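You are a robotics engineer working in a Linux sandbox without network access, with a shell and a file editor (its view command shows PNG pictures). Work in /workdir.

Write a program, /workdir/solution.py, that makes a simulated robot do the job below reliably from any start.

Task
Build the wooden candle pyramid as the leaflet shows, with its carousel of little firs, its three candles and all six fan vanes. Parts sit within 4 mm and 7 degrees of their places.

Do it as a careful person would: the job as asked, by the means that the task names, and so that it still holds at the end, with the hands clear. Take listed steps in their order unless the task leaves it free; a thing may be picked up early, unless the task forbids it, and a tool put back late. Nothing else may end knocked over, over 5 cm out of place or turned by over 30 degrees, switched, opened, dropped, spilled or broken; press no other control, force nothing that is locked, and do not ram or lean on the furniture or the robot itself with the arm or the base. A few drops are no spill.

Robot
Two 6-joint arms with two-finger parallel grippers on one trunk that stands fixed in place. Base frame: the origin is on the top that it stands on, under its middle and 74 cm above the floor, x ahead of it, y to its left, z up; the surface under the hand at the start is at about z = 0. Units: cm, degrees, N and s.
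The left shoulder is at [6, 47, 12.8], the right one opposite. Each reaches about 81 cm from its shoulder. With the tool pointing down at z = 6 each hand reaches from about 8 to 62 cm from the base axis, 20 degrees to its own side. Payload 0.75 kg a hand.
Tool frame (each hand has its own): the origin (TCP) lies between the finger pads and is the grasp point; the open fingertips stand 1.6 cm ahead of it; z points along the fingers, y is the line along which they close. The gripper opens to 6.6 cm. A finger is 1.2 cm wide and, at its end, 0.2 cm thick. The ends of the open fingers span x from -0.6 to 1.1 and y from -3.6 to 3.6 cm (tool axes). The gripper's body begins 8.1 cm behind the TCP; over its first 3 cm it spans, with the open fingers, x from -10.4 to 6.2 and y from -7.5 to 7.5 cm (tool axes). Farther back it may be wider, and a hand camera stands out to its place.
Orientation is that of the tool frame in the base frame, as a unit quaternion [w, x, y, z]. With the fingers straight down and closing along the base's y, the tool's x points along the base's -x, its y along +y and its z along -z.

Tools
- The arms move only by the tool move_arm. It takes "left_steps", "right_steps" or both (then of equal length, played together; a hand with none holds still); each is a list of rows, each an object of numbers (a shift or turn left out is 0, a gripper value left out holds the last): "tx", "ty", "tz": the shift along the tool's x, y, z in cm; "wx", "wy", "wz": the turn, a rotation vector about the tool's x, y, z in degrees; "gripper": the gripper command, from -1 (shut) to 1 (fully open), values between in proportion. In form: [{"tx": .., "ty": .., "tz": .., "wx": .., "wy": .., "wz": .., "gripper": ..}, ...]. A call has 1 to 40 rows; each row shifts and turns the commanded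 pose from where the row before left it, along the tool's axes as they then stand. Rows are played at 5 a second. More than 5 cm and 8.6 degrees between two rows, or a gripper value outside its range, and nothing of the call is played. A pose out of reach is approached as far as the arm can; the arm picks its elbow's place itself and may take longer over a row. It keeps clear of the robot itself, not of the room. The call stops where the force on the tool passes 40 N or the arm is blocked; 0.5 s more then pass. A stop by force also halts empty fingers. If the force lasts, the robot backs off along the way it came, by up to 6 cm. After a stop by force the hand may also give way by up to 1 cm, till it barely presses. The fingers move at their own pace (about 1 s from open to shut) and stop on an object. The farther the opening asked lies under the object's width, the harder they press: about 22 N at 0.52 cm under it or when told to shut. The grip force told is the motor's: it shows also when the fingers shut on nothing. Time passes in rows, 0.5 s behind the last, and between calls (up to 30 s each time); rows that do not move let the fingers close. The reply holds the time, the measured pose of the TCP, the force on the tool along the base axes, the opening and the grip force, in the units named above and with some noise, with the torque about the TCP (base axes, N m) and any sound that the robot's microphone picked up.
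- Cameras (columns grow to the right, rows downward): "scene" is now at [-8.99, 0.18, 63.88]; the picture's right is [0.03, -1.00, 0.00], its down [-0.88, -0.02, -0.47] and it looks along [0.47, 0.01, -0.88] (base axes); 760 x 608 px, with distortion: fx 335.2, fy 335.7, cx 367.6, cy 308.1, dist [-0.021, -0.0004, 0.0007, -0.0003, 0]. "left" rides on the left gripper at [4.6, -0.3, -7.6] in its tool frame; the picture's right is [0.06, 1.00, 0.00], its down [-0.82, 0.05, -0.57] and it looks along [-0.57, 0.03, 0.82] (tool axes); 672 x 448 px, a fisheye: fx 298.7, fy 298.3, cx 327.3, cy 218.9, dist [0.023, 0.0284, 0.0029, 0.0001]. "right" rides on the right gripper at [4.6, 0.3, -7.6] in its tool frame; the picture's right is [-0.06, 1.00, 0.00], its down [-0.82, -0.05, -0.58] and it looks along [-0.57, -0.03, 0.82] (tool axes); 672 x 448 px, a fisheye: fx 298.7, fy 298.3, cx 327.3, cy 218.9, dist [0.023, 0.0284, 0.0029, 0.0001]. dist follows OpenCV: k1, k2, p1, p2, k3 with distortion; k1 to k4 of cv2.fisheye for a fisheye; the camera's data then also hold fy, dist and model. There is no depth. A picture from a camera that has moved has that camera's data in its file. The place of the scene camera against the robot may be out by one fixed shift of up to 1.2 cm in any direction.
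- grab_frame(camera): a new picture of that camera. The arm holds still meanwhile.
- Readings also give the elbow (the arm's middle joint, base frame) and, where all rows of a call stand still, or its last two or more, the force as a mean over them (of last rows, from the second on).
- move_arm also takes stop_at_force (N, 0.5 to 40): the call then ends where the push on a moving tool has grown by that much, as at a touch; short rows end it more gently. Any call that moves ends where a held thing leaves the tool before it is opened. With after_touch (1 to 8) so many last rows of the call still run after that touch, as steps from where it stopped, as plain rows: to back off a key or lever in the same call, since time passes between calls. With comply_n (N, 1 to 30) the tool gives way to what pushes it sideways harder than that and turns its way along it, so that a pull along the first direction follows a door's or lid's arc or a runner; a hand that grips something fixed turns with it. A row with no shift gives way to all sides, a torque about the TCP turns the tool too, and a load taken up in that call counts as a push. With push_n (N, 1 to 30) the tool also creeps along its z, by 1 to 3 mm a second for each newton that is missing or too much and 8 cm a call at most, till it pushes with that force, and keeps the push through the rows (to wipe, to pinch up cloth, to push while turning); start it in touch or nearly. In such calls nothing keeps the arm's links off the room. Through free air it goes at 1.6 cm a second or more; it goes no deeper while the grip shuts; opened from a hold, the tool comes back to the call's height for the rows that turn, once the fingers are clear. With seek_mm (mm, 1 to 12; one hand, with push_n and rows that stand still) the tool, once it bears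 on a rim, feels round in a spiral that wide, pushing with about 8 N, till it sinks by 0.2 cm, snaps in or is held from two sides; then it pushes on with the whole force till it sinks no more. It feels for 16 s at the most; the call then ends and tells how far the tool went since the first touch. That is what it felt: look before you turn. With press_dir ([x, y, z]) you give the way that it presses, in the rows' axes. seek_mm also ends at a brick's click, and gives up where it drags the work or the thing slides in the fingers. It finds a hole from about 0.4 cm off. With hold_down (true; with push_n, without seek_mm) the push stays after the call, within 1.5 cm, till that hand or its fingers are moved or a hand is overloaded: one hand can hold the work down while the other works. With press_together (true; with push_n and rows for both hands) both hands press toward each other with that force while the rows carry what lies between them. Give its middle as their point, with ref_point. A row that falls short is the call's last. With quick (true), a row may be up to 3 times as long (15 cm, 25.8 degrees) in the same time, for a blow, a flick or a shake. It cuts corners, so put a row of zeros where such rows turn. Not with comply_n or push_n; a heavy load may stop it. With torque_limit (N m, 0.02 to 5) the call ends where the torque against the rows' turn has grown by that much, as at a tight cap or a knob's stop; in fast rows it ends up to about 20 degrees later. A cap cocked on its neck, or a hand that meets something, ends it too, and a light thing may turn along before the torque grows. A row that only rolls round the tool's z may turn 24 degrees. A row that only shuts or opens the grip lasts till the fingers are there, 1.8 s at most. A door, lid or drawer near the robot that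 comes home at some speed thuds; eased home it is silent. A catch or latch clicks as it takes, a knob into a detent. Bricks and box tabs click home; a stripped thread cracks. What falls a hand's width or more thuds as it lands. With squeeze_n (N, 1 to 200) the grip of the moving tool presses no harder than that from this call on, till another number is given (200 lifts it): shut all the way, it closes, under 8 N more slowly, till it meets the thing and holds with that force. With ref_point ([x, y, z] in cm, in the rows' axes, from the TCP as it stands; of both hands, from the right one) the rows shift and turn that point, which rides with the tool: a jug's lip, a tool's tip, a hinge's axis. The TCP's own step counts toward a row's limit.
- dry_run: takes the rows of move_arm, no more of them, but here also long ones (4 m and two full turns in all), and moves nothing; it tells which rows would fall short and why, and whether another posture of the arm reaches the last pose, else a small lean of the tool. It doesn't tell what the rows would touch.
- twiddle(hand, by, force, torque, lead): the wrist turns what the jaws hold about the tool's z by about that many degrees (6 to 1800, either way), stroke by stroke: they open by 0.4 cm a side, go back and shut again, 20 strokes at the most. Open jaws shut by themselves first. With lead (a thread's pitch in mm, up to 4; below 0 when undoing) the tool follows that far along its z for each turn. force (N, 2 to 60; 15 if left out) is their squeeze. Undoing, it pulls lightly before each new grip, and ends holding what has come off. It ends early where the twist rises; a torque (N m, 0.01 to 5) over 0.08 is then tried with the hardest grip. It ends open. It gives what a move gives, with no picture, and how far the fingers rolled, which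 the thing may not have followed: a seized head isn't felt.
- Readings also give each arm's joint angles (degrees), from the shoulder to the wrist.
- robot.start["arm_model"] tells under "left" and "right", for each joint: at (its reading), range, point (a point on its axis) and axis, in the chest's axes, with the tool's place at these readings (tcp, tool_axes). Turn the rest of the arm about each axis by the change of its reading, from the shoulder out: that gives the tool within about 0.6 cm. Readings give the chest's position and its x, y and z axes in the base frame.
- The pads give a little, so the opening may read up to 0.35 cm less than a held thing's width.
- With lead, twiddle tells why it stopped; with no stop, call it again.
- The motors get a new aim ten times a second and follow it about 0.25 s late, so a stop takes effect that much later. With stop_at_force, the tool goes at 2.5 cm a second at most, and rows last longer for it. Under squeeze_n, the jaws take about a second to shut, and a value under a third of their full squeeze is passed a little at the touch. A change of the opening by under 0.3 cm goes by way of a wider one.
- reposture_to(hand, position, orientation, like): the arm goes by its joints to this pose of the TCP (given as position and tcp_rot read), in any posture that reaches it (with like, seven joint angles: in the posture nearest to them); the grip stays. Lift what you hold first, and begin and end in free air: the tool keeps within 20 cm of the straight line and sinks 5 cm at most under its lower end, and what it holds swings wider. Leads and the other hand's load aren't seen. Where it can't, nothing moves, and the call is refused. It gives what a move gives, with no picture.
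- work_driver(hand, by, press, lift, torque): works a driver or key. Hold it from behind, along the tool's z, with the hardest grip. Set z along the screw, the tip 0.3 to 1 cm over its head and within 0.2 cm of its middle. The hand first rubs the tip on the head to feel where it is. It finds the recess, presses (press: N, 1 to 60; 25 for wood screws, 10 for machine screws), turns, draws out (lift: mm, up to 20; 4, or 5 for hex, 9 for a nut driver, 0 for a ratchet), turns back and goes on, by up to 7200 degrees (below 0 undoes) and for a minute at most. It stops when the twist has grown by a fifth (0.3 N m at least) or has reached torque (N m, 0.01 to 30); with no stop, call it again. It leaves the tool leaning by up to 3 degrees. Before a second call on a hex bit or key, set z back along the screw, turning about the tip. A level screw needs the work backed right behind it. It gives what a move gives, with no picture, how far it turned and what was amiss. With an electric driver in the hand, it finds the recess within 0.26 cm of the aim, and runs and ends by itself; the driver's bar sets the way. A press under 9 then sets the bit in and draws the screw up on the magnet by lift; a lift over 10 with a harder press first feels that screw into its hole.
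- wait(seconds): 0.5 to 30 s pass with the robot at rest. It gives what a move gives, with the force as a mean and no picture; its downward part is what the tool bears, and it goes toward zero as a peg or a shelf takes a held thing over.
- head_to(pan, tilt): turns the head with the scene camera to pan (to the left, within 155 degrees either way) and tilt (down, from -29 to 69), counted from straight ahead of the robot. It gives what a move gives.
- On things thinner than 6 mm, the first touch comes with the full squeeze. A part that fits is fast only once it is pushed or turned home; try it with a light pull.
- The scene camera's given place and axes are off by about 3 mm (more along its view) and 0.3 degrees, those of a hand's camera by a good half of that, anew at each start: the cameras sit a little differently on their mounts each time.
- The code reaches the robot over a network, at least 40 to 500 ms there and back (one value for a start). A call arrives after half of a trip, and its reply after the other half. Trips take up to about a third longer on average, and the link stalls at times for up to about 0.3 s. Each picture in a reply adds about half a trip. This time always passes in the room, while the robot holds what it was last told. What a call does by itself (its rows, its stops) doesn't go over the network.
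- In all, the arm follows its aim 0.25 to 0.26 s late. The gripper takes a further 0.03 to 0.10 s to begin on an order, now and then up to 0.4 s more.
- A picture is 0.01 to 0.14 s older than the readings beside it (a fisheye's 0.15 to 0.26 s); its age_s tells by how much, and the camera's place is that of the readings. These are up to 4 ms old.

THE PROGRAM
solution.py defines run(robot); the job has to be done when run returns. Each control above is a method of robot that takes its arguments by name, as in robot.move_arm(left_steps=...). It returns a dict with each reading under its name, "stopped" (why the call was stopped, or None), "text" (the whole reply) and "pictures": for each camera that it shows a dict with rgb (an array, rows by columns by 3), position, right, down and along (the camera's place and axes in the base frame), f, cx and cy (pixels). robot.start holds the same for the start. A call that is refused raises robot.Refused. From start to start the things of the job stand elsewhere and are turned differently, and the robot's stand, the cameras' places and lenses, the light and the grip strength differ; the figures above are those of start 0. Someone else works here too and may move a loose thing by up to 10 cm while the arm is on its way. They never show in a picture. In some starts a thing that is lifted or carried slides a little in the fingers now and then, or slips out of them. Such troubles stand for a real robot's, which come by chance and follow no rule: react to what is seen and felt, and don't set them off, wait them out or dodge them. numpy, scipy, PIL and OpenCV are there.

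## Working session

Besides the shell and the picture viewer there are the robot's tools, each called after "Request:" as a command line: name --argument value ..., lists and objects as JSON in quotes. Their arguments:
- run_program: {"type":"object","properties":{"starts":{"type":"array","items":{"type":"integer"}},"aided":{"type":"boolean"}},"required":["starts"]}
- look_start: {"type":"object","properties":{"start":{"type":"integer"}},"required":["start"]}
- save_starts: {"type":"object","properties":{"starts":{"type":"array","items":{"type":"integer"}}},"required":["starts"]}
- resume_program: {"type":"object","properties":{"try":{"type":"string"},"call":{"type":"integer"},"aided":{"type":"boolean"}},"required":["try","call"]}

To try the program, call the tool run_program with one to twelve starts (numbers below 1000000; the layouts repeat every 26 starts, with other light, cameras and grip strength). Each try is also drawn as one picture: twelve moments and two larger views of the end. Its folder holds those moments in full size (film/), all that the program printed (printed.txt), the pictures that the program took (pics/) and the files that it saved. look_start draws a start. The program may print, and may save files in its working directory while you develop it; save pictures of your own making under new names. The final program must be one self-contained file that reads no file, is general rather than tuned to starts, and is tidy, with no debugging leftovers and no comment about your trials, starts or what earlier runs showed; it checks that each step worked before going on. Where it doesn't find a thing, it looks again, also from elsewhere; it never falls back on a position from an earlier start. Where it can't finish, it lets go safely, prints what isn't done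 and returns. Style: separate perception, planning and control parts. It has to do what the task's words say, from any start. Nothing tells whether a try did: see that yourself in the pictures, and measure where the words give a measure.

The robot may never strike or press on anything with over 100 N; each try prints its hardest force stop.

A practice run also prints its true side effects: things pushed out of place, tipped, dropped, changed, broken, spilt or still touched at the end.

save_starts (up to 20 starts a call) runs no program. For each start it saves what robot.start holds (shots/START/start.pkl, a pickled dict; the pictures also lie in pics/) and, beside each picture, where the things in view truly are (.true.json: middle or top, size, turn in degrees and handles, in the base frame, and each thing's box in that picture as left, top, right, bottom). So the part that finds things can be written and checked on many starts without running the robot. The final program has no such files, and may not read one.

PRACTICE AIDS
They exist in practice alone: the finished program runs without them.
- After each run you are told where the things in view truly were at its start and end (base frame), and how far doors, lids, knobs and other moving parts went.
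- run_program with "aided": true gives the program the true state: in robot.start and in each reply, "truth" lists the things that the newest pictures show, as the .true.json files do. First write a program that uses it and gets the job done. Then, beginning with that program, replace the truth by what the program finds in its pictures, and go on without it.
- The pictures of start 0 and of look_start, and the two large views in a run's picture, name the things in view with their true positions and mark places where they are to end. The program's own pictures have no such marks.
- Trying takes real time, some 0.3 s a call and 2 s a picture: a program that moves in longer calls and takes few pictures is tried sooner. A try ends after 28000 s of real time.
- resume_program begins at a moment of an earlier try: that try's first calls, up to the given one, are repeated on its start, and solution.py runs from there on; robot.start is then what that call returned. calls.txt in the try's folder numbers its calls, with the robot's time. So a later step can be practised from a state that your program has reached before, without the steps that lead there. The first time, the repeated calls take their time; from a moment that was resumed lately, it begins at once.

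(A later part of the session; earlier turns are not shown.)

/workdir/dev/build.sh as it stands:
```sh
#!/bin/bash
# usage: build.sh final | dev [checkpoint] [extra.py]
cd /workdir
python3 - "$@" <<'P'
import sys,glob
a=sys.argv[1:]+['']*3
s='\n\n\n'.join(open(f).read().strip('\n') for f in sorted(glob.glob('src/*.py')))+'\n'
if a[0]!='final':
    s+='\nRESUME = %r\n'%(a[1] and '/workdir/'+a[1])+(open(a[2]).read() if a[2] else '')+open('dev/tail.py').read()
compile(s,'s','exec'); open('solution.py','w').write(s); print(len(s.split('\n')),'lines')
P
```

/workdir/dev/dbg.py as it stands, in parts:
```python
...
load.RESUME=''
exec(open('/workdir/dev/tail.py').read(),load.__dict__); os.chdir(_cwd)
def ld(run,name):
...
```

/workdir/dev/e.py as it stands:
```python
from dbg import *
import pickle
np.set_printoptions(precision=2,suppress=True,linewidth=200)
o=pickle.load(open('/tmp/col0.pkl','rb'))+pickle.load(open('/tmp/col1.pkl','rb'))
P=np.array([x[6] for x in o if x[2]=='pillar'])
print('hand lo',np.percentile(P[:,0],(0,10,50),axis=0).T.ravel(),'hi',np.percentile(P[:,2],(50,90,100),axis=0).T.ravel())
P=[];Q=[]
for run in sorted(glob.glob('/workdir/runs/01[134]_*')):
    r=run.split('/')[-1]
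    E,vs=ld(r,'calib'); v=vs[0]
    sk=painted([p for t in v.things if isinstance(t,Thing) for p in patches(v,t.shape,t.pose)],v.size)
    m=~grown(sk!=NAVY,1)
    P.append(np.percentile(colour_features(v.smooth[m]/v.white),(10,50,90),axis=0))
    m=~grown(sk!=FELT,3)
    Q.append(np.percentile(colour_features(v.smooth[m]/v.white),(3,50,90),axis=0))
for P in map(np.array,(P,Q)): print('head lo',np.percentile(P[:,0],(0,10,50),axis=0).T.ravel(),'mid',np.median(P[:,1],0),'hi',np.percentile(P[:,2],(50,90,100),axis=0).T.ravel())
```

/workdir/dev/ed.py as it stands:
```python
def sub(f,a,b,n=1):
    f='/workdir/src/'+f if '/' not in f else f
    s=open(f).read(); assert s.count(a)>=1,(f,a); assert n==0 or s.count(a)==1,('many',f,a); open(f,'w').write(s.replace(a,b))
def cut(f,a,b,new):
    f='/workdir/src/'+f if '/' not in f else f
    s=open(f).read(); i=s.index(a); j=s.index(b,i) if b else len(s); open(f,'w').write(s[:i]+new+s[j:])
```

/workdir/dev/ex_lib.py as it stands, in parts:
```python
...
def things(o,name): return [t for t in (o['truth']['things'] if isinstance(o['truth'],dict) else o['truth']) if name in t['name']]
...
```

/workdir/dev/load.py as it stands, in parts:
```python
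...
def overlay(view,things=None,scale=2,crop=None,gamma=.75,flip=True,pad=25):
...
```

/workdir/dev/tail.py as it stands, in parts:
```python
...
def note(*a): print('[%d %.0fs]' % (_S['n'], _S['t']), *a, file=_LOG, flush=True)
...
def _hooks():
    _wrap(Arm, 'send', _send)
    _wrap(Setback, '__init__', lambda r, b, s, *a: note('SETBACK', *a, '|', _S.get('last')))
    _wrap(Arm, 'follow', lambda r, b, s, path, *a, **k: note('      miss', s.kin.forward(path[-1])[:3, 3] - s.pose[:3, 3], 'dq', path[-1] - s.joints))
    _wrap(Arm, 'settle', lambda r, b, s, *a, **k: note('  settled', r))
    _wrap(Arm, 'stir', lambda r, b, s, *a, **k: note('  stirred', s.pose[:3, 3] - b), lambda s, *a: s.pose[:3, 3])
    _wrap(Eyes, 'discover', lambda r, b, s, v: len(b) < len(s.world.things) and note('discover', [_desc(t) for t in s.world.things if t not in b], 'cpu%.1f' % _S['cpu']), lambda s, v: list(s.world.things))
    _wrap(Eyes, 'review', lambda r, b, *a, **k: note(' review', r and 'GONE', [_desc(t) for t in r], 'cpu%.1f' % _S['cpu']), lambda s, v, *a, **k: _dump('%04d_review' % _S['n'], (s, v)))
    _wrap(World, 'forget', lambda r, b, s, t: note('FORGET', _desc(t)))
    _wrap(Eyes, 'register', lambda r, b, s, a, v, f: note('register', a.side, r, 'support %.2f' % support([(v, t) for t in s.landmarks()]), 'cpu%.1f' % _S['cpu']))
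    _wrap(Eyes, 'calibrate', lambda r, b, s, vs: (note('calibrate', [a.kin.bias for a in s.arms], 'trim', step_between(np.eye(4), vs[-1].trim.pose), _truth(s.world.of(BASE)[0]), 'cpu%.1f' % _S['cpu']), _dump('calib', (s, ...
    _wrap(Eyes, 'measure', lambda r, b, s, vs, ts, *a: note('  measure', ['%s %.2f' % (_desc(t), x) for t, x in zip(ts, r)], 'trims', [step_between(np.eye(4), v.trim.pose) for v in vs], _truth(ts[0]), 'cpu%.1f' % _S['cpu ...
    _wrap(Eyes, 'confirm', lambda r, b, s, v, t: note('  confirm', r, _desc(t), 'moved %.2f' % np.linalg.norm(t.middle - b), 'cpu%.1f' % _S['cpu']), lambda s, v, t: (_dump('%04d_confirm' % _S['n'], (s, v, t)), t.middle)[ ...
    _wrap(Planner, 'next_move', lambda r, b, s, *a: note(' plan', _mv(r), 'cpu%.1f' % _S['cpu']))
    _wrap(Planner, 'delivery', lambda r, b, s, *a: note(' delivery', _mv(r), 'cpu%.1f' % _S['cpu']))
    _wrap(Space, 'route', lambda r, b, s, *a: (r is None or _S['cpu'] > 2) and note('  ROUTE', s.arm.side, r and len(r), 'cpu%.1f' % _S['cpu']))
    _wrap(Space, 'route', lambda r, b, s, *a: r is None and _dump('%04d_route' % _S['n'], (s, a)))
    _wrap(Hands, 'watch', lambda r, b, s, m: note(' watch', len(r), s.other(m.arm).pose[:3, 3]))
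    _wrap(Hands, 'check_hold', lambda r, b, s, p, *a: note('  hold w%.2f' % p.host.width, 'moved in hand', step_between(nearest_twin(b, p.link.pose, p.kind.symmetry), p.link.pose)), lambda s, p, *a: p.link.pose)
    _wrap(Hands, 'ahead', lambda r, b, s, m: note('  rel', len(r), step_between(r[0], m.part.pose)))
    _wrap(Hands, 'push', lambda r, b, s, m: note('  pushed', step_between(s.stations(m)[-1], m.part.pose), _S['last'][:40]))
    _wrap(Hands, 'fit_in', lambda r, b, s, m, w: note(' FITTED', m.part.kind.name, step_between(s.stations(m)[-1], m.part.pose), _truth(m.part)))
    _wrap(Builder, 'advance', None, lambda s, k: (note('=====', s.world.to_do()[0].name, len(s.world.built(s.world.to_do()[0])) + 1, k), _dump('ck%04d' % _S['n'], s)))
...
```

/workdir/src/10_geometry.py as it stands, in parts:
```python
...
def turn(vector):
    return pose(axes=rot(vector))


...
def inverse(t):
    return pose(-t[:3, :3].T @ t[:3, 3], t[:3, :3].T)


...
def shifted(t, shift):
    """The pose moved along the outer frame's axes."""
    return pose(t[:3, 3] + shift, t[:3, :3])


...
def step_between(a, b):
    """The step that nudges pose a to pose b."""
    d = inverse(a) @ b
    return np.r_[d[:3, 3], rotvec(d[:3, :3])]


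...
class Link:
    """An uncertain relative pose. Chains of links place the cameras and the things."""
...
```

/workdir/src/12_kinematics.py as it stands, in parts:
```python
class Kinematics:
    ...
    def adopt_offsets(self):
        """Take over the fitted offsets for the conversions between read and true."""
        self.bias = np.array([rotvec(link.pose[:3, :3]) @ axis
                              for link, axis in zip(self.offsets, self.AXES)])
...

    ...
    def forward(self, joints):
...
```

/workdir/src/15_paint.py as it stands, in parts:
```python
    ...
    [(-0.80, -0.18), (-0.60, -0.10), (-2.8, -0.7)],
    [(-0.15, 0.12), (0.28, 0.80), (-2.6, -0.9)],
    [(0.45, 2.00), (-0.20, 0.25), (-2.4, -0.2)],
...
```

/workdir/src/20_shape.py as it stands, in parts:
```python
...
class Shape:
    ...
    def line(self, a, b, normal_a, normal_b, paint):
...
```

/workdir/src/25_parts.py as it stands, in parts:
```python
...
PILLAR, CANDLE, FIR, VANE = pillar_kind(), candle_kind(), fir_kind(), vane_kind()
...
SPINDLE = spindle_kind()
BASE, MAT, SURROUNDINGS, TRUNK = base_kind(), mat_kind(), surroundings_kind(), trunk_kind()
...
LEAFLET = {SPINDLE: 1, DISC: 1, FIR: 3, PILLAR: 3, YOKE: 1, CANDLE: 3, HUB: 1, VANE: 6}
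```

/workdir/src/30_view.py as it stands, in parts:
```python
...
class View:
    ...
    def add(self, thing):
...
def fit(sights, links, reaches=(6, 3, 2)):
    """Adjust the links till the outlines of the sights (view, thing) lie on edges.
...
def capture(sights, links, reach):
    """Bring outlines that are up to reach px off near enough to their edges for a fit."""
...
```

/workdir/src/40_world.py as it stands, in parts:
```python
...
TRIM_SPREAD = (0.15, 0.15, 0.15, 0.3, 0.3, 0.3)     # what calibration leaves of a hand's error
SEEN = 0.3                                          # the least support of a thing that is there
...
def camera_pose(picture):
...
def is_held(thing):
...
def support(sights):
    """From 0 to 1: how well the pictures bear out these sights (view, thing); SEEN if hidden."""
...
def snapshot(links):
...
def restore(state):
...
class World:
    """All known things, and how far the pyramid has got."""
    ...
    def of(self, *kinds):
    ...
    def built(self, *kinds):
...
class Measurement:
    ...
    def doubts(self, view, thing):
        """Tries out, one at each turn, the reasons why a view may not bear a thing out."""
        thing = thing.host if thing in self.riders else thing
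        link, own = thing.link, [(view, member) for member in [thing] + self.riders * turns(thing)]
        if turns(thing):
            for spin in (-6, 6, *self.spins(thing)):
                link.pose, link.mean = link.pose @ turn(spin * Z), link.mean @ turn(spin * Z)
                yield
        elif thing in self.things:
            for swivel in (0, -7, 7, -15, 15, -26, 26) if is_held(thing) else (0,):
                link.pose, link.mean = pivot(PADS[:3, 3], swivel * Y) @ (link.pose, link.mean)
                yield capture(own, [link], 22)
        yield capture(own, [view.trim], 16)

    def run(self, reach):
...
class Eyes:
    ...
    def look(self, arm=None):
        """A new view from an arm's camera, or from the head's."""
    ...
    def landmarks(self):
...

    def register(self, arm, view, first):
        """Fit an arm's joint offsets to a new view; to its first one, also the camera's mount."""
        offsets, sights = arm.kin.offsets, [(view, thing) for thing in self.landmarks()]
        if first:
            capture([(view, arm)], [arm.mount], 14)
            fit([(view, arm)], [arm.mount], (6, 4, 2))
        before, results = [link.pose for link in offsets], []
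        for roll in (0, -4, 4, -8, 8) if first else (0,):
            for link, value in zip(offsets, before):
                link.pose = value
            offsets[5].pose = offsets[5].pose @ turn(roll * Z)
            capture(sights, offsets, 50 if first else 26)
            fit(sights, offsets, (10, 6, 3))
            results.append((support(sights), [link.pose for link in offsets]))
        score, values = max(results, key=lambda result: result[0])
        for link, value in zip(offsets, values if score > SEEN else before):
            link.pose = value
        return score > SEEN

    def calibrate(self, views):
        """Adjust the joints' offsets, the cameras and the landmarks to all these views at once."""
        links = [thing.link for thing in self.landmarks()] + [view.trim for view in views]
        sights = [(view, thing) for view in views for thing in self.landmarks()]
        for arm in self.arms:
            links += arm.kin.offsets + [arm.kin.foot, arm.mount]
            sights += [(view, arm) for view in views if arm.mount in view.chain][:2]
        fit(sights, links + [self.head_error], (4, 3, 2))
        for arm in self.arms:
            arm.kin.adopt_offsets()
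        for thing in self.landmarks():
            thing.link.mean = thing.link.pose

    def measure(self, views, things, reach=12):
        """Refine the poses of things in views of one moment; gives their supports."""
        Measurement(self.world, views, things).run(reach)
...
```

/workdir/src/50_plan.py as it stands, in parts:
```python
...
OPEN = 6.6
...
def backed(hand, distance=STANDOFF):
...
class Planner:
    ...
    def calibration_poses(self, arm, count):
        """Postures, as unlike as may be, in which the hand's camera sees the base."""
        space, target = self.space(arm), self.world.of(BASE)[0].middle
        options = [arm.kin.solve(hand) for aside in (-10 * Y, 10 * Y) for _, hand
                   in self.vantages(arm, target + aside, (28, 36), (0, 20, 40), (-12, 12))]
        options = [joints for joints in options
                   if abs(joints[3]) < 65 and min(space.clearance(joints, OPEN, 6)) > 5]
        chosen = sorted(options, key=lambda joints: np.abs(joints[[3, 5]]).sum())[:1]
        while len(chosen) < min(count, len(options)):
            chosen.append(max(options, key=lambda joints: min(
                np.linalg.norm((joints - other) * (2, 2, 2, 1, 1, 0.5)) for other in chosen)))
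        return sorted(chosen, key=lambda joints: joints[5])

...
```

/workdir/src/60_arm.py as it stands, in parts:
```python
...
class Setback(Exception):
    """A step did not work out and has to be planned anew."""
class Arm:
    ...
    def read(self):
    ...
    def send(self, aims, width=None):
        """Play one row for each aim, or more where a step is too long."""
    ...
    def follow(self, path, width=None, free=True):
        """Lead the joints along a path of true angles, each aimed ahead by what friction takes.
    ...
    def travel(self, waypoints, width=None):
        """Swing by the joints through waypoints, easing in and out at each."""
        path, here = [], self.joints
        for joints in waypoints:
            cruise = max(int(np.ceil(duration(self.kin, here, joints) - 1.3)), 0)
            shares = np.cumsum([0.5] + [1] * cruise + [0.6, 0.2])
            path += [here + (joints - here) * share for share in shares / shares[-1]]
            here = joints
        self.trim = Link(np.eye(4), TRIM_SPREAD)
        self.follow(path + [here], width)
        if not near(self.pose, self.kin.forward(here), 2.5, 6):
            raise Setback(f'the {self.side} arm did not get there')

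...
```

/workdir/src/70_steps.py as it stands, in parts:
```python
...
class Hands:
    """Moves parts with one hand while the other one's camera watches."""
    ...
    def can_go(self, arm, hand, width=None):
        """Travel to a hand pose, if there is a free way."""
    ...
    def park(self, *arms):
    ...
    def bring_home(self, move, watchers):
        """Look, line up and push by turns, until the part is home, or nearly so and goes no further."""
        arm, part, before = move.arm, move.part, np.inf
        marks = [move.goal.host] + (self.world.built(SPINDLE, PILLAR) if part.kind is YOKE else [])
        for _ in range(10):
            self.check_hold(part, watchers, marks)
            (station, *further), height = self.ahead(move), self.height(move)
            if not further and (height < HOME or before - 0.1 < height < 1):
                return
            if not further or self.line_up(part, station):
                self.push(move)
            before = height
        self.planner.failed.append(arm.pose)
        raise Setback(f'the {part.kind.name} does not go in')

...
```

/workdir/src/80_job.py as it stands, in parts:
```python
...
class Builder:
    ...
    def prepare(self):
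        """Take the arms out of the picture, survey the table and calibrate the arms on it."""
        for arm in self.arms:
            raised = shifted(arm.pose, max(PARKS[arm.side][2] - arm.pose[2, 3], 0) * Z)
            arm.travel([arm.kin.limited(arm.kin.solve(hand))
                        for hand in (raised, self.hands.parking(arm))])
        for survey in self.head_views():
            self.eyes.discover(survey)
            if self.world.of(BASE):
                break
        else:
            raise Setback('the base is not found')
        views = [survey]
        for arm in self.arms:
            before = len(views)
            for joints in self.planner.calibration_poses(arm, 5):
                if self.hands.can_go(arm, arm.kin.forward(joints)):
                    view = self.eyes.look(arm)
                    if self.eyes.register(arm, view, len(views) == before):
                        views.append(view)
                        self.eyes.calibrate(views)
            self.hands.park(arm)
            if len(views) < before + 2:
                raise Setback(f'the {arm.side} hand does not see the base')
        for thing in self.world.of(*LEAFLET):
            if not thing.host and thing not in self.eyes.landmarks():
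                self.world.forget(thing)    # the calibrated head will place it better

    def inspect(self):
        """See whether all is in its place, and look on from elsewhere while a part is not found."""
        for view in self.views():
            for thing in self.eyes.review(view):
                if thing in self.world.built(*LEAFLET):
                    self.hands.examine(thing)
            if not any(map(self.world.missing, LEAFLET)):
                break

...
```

```bash
cd /workdir/dev; cat > e2.py <<'E'
from ed import *
sub('15_paint.py','[(-0.15, 0.12), (0.28, 0.80), (-2.6, -0.9)]','[(-0.07, 0.13), (0.20, 0.80), (-2.6, -1.1)]')
cut('40_world.py','    def register(self','    def calibrate(self','''    def register(self, arm, view, first):
        """Lay a hand's view on the landmarks; its first view also sets its offsets and its mount."""
        offsets, sights = arm.kin.offsets, [(view, thing) for thing in self.landmarks()]
        if first:
            capture([(view, arm)], [arm.mount], 14)
            fit([(view, arm)], [arm.mount], (6, 4, 2))
        before, results = snapshot(offsets), []
        for roll in (0, -4, 4, -8, 8) if first else (0, -3, 3):
            restore(before)
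            offsets[5].pose = offsets[5].pose @ turn(roll * Z)
            capture(sights, offsets, 50 if first else 26)
            fit(sights, offsets, (10, 6, 3))
            results.append((support(sights), snapshot(offsets), arm.pose))
        score, fitted, hand = max(results, key=lambda result: result[0])
        restore(fitted if first and score > SEEN else before)
        if score > SEEN:
            view.trim.pose = view.trim.pose @ inverse(arm.pose) @ hand
        return score > SEEN

''')
sub('40_world.py','''        """Adjust the joints' offsets, the cameras and the landmarks to all these views at once."""
''','''        """Adjust the joints' offsets, the cameras and the landmarks to views; gives those that agree."""
''')
sub('40_world.py','''            thing.link.mean = thing.link.pose

    def measure''','''            thing.link.mean = thing.link.pose
        return [view for view in views if support([(view, thing) for thing in self.landmarks()]) > SEEN]

    def measure''')
sub('40_world.py','''        yield capture(own, [view.trim], 16)
''','''        for trim in self.trims if is_held(thing) else [view.trim]:
            yield capture(own, [trim], 20)
''')
sub('50_plan.py','''                   if abs(joints[3]) < 65 and min(''','''                   if joints[2] > 30 and abs(joints[3]) < 65 and min(''')
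cut('80_job.py','''        views = [survey]
''','''        for thing in self.world.of(*LEAFLET):
            if not thing.host''','''        views = [survey]
        for arm in self.arms:
            own = []
            for joints in self.planner.calibration_poses(arm, 5):
                if self.hands.can_go(arm, arm.kin.forward(joints)):
                    view = self.eyes.look(arm)
                    if self.eyes.register(arm, view, first=not own):
                        own.append(view)
                        views = self.eyes.calibrate(views + [view])
            self.hands.park(arm)
            if len(set(own) & set(views)) < 3:
                raise Setback(f'the {arm.side} hand does not see the base')
''')
sub('70_steps.py','''        arm, part, before = move.arm, move.part, np.inf
''','''        arm, part, before = move.arm, move.part, np.inf
        nearly = np.clip(move.goal.socket.travel / 2, 1, 3)
''')
sub('70_steps.py','before - 0.1 < height < 1)','before - 0.1 < height < nearly)')
sub('/workdir/dev/tail.py',"lambda r, b, s, a, v, f: note('register'","lambda r, b, s, a, v, first: note('register'")
E
python3 e2.py; cat > t51.py <<'E'
# redo the calibration of logged runs with the present source
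from dbg import *
import json
np.set_printoptions(precision=2,suppress=True,linewidth=200)
for run in sorted(sum((glob.glob('/workdir/runs/'+a) for a in sys.argv[2:]),[]))[int(sys.argv[1])::2]:
    r=run.split('/')[-1]
    E,vs=ld(r,'calib'); old=[a.kin.bias for a in E.arms]
    views=[vs[0]]; msg=''
    for a in E.arms:
        for l in a.kin.offsets+[a.kin.foot,a.mount]: l.pose=l.mean
        a.kin.adopt_offsets()
    for a in E.arms:
        own=[]
        for f in sorted(glob.glob(run+'/pics/*_%s.png'%a.side))[1:6]:
            j=json.load(open(f[:-3]+'json')); j['rgb']=cv2.imread(f)[...,::-1]
            T=camera_pose(j)@inverse(a.mount.mean)
            a.readings[a.side+'_position']=T[:3,3]; a.readings[a.side+'_tcp_rot']=np.roll(Rotation.from_matrix(T[:3,:3]).as_quat(),1)
            class R:
                def grab_frame(s,camera): return {'pictures':{camera:j}}
            E.robot=R(); a.trim=Link(np.eye(4),TRIM_SPREAD)
            v=E.look(a); del v.things[E.arms[a is E.arms[0]]]
            ok=E.register(a,v,not own)
            msg+=' %.2f'%support([(v,t) for t in E.landmarks()])
            if ok: own.append(v); views=E.calibrate(views+[v])
    print(r,len(views),'min sup %.2f'%min(support([(v,t) for t in E.landmarks()]) for v in views),'maxtrim',np.abs([step_between(np.eye(4),v.trim.pose) for v in views]).max(0),[a.kin.bias-o for a,o in zip(E.arms,old)],msg if len(views)<11 else '',flush=True)
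E
(OMP_NUM_THREADS=1 python3 t51.py 0 '014*' '013*' > /tmp/o0 & OMP_NUM_THREADS=1 python3 t51.py 1 '014*' '013*' >/tmp/o1; wait); cat /tmp/o0 /tmp/o1 | sort | sed 's/array//g; s/  */ /g; s/, / /g; s/0\././g'
```

```text
013_start16 11 min sup .62 maxtrim [.14 .16 .2 .21 .34 .13] [([-.07 -.02 -.  -.03 .02 -.11]) ([ .17 -.07 .02 -.03 .08 .05])] 
013_start17 11 min sup .72 maxtrim [.14 .13 .02 .3 .25 .15] [([ .06 -.  .03 .02 -.04 .09]) ([-.06 .04 -.04 .06 -.01 -.03])] 
013_start18 11 min sup .65 maxtrim [.07 .09 .07 .15 .36 .18] [([-.08 -.06 -.  -.03 .02 -.33]) ([ .61 .12 -.01 -1.57 -.89 -4.51])] 
013_start19 11 min sup .66 maxtrim [.19 .09 .1 .2 .28 .09] [([ .06 -.04 .01 .01 .07 -.09]) ([ .14 -.02 .01 -.03 .07 .03])] 
013_start20 11 min sup .69 maxtrim [.26 .29 .22 .31 .48 .17] [([ .01 .05 -.03 -.02 -.04 -.04]) ([-.13 -.54 .56 .06 -.13 -.03])] 
013_start21 11 min sup .65 maxtrim [.22 .19 .29 .28 .59 .23] [([-.23 -.02 -.12 -.01 .17 .02]) ([ .14 .53 -1.2  .77 .47 -.09])] 
013_start22 11 min sup .69 maxtrim [.08 .1 .17 .14 .38 .2 ] [([-.11 .01 .01 -.08 .02 .02]) ([ .  .01 .02 .  -.03 .1 ])] 
013_start23 11 min sup .67 maxtrim [.14 .12 .14 .3 .39 .31] [([-.  -.02 .03 .07 .04 .07]) ([-.11 -.01 -.02 -.03 -.05 -.02])] 
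013_start24 11 min sup .68 maxtrim [.19 .21 .15 .24 .49 .34] [([-.08 -.07 .08 -.02 .04 -.18]) ([-.06 .07 -.13 .06 .06 -.03])] 
013_start25 11 min sup .70 maxtrim [.08 .12 .07 .19 .33 .21] [([-.13 .03 .01 .02 -.01 -.01]) ([-.03 .02 .03 -.  -.04 -.07])] 
014_start260 11 min sup .65 maxtrim [.6 .87 1.95 2.72 3.08 .66] [([-.28 -.02 .  -.04 .11 -.04]) ([ 1.  .38 .99 -1.62 1.98 .11])] 
014_start262 11 min sup .70 maxtrim [.13 .08 .1 .24 .21 .25] [([-.11 -.04 .04 -.03 .03 -.14]) ([ .26 -.01 .06 .04 .05 .1 ])] 
014_start263 11 min sup .73 maxtrim [.13 .12 .14 .29 .48 .1 ] [([ .01 -.01 -.02 -.02 .  -.04]) ([ .17 -.03 .04 -.04 .02 -. ])] 
014_start267 11 min sup .70 maxtrim [.07 .07 .11 .21 .31 .12] [([ .12 .03 -.11 .08 .17 .03]) ([-.07 .02 -.05 .05 .01 -.13])] 
014_start268 11 min sup .69 maxtrim [.17 .14 .1 .25 .45 .18] [([-.16 -.01 -.02 -.01 .1  -.12]) ([-.04 -.09 -.18 .02 .24 -.18])] 
014_start269 11 min sup .69 maxtrim [.14 .21 .14 .27 .33 .16] [([-.13 .17 -.51 .17 .42 .02]) ([-.15 .02 -.06 -.  .01 -.13])] 
014_start271 11 min sup .62 maxtrim [.06 .07 .14 .19 .26 .19] [([-.02 -.03 -.02 -.06 .06 -.03]) ([ .16 -.07 .02 .05 .03 .1 ])] 
014_start272 11 min sup .70 maxtrim [.21 .19 .13 .28 .63 .09] [([ .12 -.05 .07 -.08 -.1  -.01]) ([ .13 -.01 .01 -.06 .05 -.01])] 
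014_start274 11 min sup .69 maxtrim [.09 .08 .05 .18 .26 .13] [([ .01 .  -.06 .04 .07 -.02]) ([-.35 .14 -.26 .23 .01 -.55])] 
014_start278 11 min sup .65 maxtrim [.1 .16 .13 .2 .3 .15] [([-.12 -.05 .14 -.08 -.12 -.06]) ([ .58 -.3  .04 -.02 .37 .36])] 
```

```bash
cd /workdir/dev; sed -e 's/^    print(r,len(views).*/    for v in views[1:]: a=[a for a in E.arms if a.mount in v.chain][0]; H=chain_pose(v.chain[:-2]); print(a.side,a.kin.solve(H).round(),(H@v.trim.pose-H)[:3,3],H[:3,:3]@rotvec(v.trim.pose[:3,:3]))/' t51.py > e.py; python3 e.py 0 '014_start260'; sed -n 1,3p ../runs/014_start260/calls.txt; python3 - <<'E'
import json
print({k:v for k,v in json.load(open('/workdir/runs/014_start260/pics/028_right.json')).items()})
import pickle
s=pickle.load(open('/workdir/shots/0/start.pkl','rb')); print(s['arm_model']['right'])
E
```

```text
left [ -89.   19.   94.   39.   81. -105.] [0.09 0.01 0.11] [-0.17  0.19 -0.11]
left [-50. -29. 138.   7.  29.   4.] [-0.04 -0.05  0.12] [-0.14  0.13 -0.1 ]
left [-67.  53.  20.  11. 103.  28.] [ 0.05  0.01 -0.  ] [-0.19  0.32  0.03]
left [  3. -31. 131. -43.  70.  68.] [-0.03 -0.01 -0.02] [ 0.09  0.02 -0.16]
left [  2.  22.  83. -37.  95. 103.] [-0.08  0.09 -0.18] [-0.04  0.19 -0.07]
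right [  13.   28.   72.   46.   88. -117.] [ 0.3  -0.14 -0.01] [ 0.69 -0.31  0.01]
right [ 53. -26. 128.   7.  36.   3.] [0.23 0.09 0.43] [-0.08 -0.53 -0.18]
right [ 67.  56.  16. -12. 116.  36.] [0.09 0.52 1.17] [ 3.25 -0.45 -0.21]
right [51. 22. 58.  9. 96. 40.] [-0.55 -0.69 -2.03] [-2.77  2.53  0.33]
right [ 90.  23.  82. -42.  55.  81.] [0.01 0.28 0.26] [-0.13 -0.09  0.27]
1 3.6 s move_arm
2 6.9 s move_arm
3 8.1 s head_to
{'position': [24.46, -1.38, 26.59], 'right': [-0.3509, 0.8857, -0.304], 'down': [0.6581, 0.4641, 0.5929], 'along': [0.6662, 0.0081, -0.7457], 'f': 298.7, 'cx': 327.3, 'cy': 218.9, 'fy': 298.3, 'dist': [0.023, 0.0284, 0.0029, 0.0001], 'model': 'fisheye', 'age_s': 0.239}
{'at': [52.87, 20.59, 0.0, 64.82, -0.12, 95.9, 52.42], 'range': [[-175.0, 175.0], [-104.0, 70.0], [0.0, 0.0], [2.0, 178.0], [-175.0, 175.0], [-105.0, 126.0], [-175.0, 175.0]], 'point': [[6.0, -47.0, -4.8], [6.0, -47.0, 0.0], [6.0, -47.0, 0.0], [15.73, -34.14, 25.99], [27.77, -18.25, 27.59], [33.78, -10.3, 28.39], [33.66, -10.5, 17.92]], 'axis': [[0.0, 0.0, 1.0], [-0.7973, 0.6036, 0.0], [0.0, 0.0, 0.0], [-0.7973, 0.6036, 0.0], [0.6017, 0.7947, 0.08], [-0.7972, 0.6037, -0.002], [-0.0122, -0.0195, -0.9997]], 'slides': [False, False, False, False, False, False, False], 'tcp': [33.55, -10.69, 8.42], 'tool_axes': [[-0.9999, -0.0067, 0.0115], [-0.007, 0.9998, -0.0194], [-0.0114, -0.0195, -0.9997]]}
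```

```bash
cd /workdir/dev; cat >> e.py <<'E'
    for drop in (8,9):
        vv=[v for i,v in enumerate(views) if i!=drop]
        for _ in range(2): E.calibrate(vv)
        print(drop,E.arms[1].kin.bias,[np.abs(step_between(np.eye(4),v.trim.pose)).max().round(2) for v in vv[6:]],[round(support([(v,t) for t in E.landmarks()]),2) for v in vv[6:]])
        break
    ims=[overlay(v,[t for t in v.things if getattr(t,'kind',None) not in (TRUNK,)],672,None,pad=0) for v in views[8:10]]
    cv2.imwrite('/tmp/a.png',np.hstack(ims)[...,::-1])
E
python3 e.py 0 '014_start260' | tail -1
```

```text
8 [-1.05  0.39 -0.98  4.88 -0.16  0.72] [np.float64(0.92), np.float64(1.07), np.float64(2.49), np.float64(0.9)] [0.7, 0.75, 0.78, 0.76]
```

View /tmp/a.png

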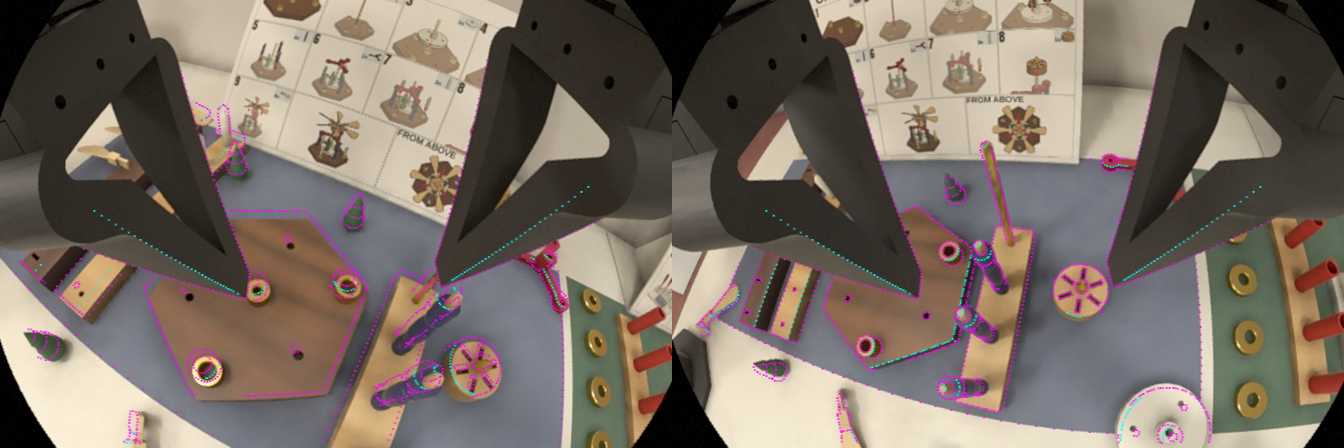

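```bash
cd /workdir/dev; cat > e2.py <<'E'
from ed import *
sub('40_world.py','''        """Adjust the joints' offsets, the cameras and the landmarks to views; gives those that agree."""
''','''        """Adjust the joints' offsets, the cameras and the landmarks to all these views at once."""
''')
sub('40_world.py','''        return [view for view in views if support([(view, thing) for thing in self.landmarks()]) > SEEN]
''','''
    def discord(self, view):
        """How much a view is at odds with the calibration; above 1, it is not to be trusted."""
        strain = np.linalg.norm(step_between(np.eye(4), view.trim.pose) / TRIM_SPREAD)
        return strain / 5 + 9 * (support([(view, thing) for thing in self.landmarks()]) < SEEN)
''')
cut('80_job.py','''        views = [survey]
''','''        for thing in self.world.of(*LEAFLET):
            if not thing.host''','''        views = [survey]
        for arm in self.arms:
            views += self.calibrate(arm, views)
''')
sub('80_job.py','''    def inspect(self):''','''    def calibrate(self, arm, others):
        """Calibrate an arm on views of its own, together with other views; gives its own."""
        views = []
        for joints in self.planner.calibration_poses(arm, 5):
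            if self.hands.can_go(arm, arm.kin.forward(joints)):
                view = self.eyes.look(arm)
                if self.eyes.register(arm, view, first=not views):
                    views.append(view)
                    self.eyes.calibrate(others + views)
        self.hands.park(arm)
        while len(views) >= 3:
            worst = max(views, key=self.eyes.discord)
            if self.eyes.discord(worst) < 1:
                return views
            views.remove(worst)
            self.eyes.calibrate(others + views)
        raise Setback(f'the {arm.side} hand does not see the base well')

    def inspect(self):''')
sub('60_arm.py','self.follow(path + [here], width)','self.follow(path + [here] * 3, width)')
E
python3 e2.py; python3 - <<'E'
s=open('t51.py').read()
s=s.replace("if ok: own.append(v); views=E.calibrate(views+[v])","""if ok: own.append(v); E.calibrate(views+own)
        while len(own)>=3:
            print([round(E.discord(v),2) for v in own],a.kin.bias)
            w=max(own,key=E.discord)
            if E.discord(w)<1: break
            own.remove(w); E.calibrate(views+own)
        views+=own""")
open('t51.py','w').write(s)
E
python3 t51.py 0 014_start260 & python3 t51.py 0 013_start21; wait
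```

```text
[np.float64(0.4), np.float64(0.19), np.float64(0.19), np.float64(0.21), np.float64(0.22)] [ 0.03 -0.    0.11  0.4  -0.65 -0.32]
[np.float64(0.51), np.float64(0.2), np.float64(0.33), np.float64(0.53), np.float64(0.57)] [-0.18  0.34  0.26  0.   -0.82 -2.58]
013_start21 11 min sup 0.65 maxtrim [0.22 0.19 0.29 0.28 0.59 0.23] [array([-0.23, -0.02, -0.12, -0.01,  0.17,  0.02]), array([ 0.14,  0.53, -1.2 ,  0.77,  0.47, -0.09])] 
[np.float64(0.27), np.float64(0.23), np.float64(0.25), np.float64(0.14), np.float64(0.31)] [ 0.18 -0.09 -0.19 -1.48 -0.59 -2.75]
[np.float64(0.67), np.float64(0.76), np.float64(2.78), np.float64(3.88), np.float64(0.56)] [-0.99 -0.64 -0.2   4.83 -0.69  1.07]
[np.float64(0.82), np.float64(0.6), np.float64(1.93), np.float64(0.6)] [-1.2  -0.87 -0.14  4.93 -1.4   0.82]
[np.float64(0.38), np.float64(0.22), np.float64(0.23)] [-1.27 -0.16 -0.49  4.93 -1.06  0.46]
014_start260 9 min sup 0.65 maxtrim [0.18 0.09 0.13 0.29 0.45 0.16] [array([-0.22, -0.01,  0.  , -0.04,  0.11, -0.05]), array([ 0.71,  0.87,  0.69, -1.52,  1.61, -0.51])]  0.65 0.68 0.79 0.68 0.68 0.69 0.76 0.78 0.78 0.76
```

```bash
cd /workdir/dev; cat > t52.py <<'E'
import sys,re,glob,numpy as np
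for f in sorted(sum((glob.glob('/workdir/runs/%s*/log.txt'%a) for a in sys.argv[1:]),[])):
    k=0;o=[]
    for l in open(f):
        if '=====' in l: kind=''.join(l.split()[3:5]);k=0
        if ' hold w' in l:
            k+=1; v=np.array(re.search(r'hand \[(.*)\]',l).group(1).split(),float)
            if k==2 and (np.linalg.norm(v[:3])>0.25 or np.linalg.norm(v[3:])>3.5): o.append('%s@%s %s'%(kind,l.split()[0][1:],v.round(1).tolist()))
    if o: print(f.split('/')[3],' '.join(o).replace(', ',' '))
E
python3 t52.py 009 010 011 013 014
```

```text
009_start0 disc1@67 [-0.1 -0.2 -0.0 -0.1 0.6 -11.2]
009_start1 vane2@114 [-0.2 -0.0 -0.3 -1.2 0.2 1.3] vane4@179 [-0.2 -0.2 -0.0 -2.2 3.8 0.9] vane5@265 [0.4 0.0 -0.3 0.4 -1.2 0.7] vane6@378 [-0.0 -0.0 0.6 -1.5 3.0 1.1]
009_start10 vane4@196 [0.2 -0.2 -0.8 -2.0 -6.2 1.0] vane3@273 [0.1 -0.2 0.2 -3.0 1.0 1.2]
009_start2 spindle1@38 [0.1 0.1 -0.4 1.2 -1.5 0.0] vane4@188 [-0.2 -0.1 -0.2 -1.4 0.9 0.3] vane4@289 [-0.2 -0.1 -0.2 -1.5 1.5 0.2] vane4@322 [0.2 0.2 0.1 3.7 -2.3 -0.5]
009_start5 vane1@253 [0.0 0.2 -0.0 -0.0 -0.0 -1.7]
009_start6 hub1@62 [-0.0 -0.0 -0.4 -0.5 2.8 -1.2]
010_start0 disc1@64 [-0.1 -0.2 -0.0 -0.2 0.2 -10.4] vane6@592 [-0.4 -0.1 0.4 -1.7 1.6 -0.1]
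010_start11 vane2@416 [-0.2 0.0 -0.1 0.3 5.9 0.2]
010_start12 candle3@330 [0.0 0.1 0.3 -1.8 0.2 -0.0] vane6@514 [-0.4 -0.0 0.3 -0.7 4.1 0.8]
010_start14 spindle1@39 [-0.2 -0.1 0.2 0.0 0.8 0.0] vane6@653 [-0.2 -0.0 0.5 -0.2 2.4 0.5]
010_start3 spindle1@39 [-0.2 -0.1 0.3 -0.3 0.4 -0.0]
010_start7 vane3@438 [-0.2 -0.0 0.1 -1.1 3.6 1.0]
010_start9 spindle1@40 [-0.3 -0.1 0.4 -0.8 1.7 -0.0]
011_start1 fir1@91 [-0.2 0.5 0.4 3.4 -1.5 -0.0] yoke1@260 [0.1 0.0 -0.0 0.2 0.2 4.3] vane1@387 [-0.1 -0.1 0.0 -2.8 2.3 -0.1]
011_start10 disc1@65 [0.0 0.0 -0.0 0.1 0.1 -3.5] pillar1@161 [-0.1 -0.0 -0.2 1.1 -0.9 -0.0]
011_start13 vane2@416 [-1.2 -0.2 0.3 -3.0 19.8 0.6] vane4@474 [-0.4 0.0 0.1 -0.0 -1.7 -0.0] vane6@533 [-0.4 0.1 0.0 1.6 -1.3 -0.5]
011_start15 spindle1@42 [-0.2 -0.1 0.3 -0.4 0.7 0.0] vane6@499 [0.4 0.0 -0.3 0.4 -1.3 1.2]
011_start2 spindle1@41 [-0.2 -0.1 0.2 -0.5 0.6 -0.0] disc1@86 [-0.0 -0.1 -0.9 1.4 -0.8 0.3]
011_start5 spindle1@42 [-0.2 -0.1 0.2 -0.3 1.0 0.0] vane4@437 [-0.8 -0.0 0.3 -1.2 24.7 1.3]
013_start16 yoke1@241 [0.0 0.0 -0.0 1.7 -2.8 3.6] vane3@430 [-0.1 -0.0 0.1 -2.3 3.9 -0.4]
013_start20 spindle1@41 [-0.2 -0.1 0.4 -0.2 0.7 -0.0] yoke1@296 [0.2 -0.2 0.0 0.3 0.6 2.5]
013_start22 candle1@260 [-0.1 -0.1 -0.3 -3.9 1.0 0.0]
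013_start23 spindle1@41 [-0.2 -0.1 0.3 -0.1 0.8 0.0]
013_start24 fir3@163 [0.0 -0.0 0.0 -0.8 -3.6 0.0] pillar1@201 [0.0 -0.1 -0.3 0.5 -0.3 -0.0] vane6@551 [-0.4 -0.0 -0.0 -1.7 12.7 0.4]
014_start260 spindle1@42 [-0.1 -0.0 -0.2 0.1 0.0 0.0]
014_start262 spindle1@42 [-0.2 -0.1 0.2 -0.1 0.1 0.0] yoke1@238 [0.1 0.2 -0.1 5.0 -5.8 -5.7]
014_start263 pillar2@200 [0.1 -0.1 -0.2 0.8 0.1 0.0]
014_start271 spindle1@43 [0.1 -0.0 0.2 0.1 -0.3 0.0] yoke1@264 [0.1 0.2 -0.0 10.6 -2.7 -2.5] candle1@300 [0.0 0.2 0.2 2.0 -0.8 -0.0] candle3@348 [0.0 0.2 0.4 -0.0 0.1 0.0] vane4@485 [-0.1 0.0 -0.1 -0.7 3.5 0.7]
014_start272 pillar3@218 [-0.1 0.0 -0.3 0.3 -1.5 0.0]
014_start274 spindle1@41 [-0.2 -0.0 0.2 0.1 1.2 0.0]
014_start278 fir3@139 [0.1 0.0 0.1 1.3 3.4 0.0] yoke1@237 [-0.2 -0.0 0.1 -0.5 -3.5 -3.4] vane1@373 [-0.1 -0.0 -0.0 -1.6 3.7 -0.2] vane2@399 [-0.2 -0.0 0.6 -0.6 2.0 0.8] vane4@446 [-0.3 0.0 -0.1 -0.3 8.5 0.7] vane6@497 [-0.6 0.0 -0.1 0.5 19.8 1.0]
```

```bash
cd /workdir/dev; cat > x_drop.py <<'E'
# practice only: lets each part fall once, to exercise the recovery
_KINDS_TO_DO = [SPINDLE, PILLAR, CANDLE]; _NODROP = []
_only = [None]; _dropped = set(); _rng = np.random.default_rng()
_todo = World.to_do
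World.to_do = lambda s: [k for k in _todo(s) if _only[0] in (None, k)]
_build = Builder.build
def _b(s):
    _dropped.clear()
    for k in _KINDS_TO_DO:
        _only[0] = k; _build(s)
    _only[0] = None
Builder.build = _b
_pick = Hands.pick
def _p(s, move):
    racked = move.part.socket
    _pick(s, move)
    part = move.part; key = part.kind, len(s.world.built(part.kind))
    if key in _dropped or part.kind in _NODROP or (part.kind is VANE and not racked): return
    _dropped.add(key); arm = part.host
    arm.follow(arm.line(shifted(arm.pose, np.r_[_rng.uniform(-1, 1, 2), _rng.uniform(0.5, 3)])))
    arm.send([arm.aim] * 6, OPEN)
    arm.follow(arm.line(shifted(backed(arm.pose, 3), 3 * Z)))
    raise Setback('test drop')
Hands.pick = _p
_adv = Builder.advance
def _advance(s, k):
    if _S['t'] > 1500: raise RuntimeError('time cap')
    _adv(s, k)
Builder.advance = _advance
PATIENCE = 5
E
cd ..; dev/build.sh dev "" dev/x_drop.py
```

```text
2684 lines
```

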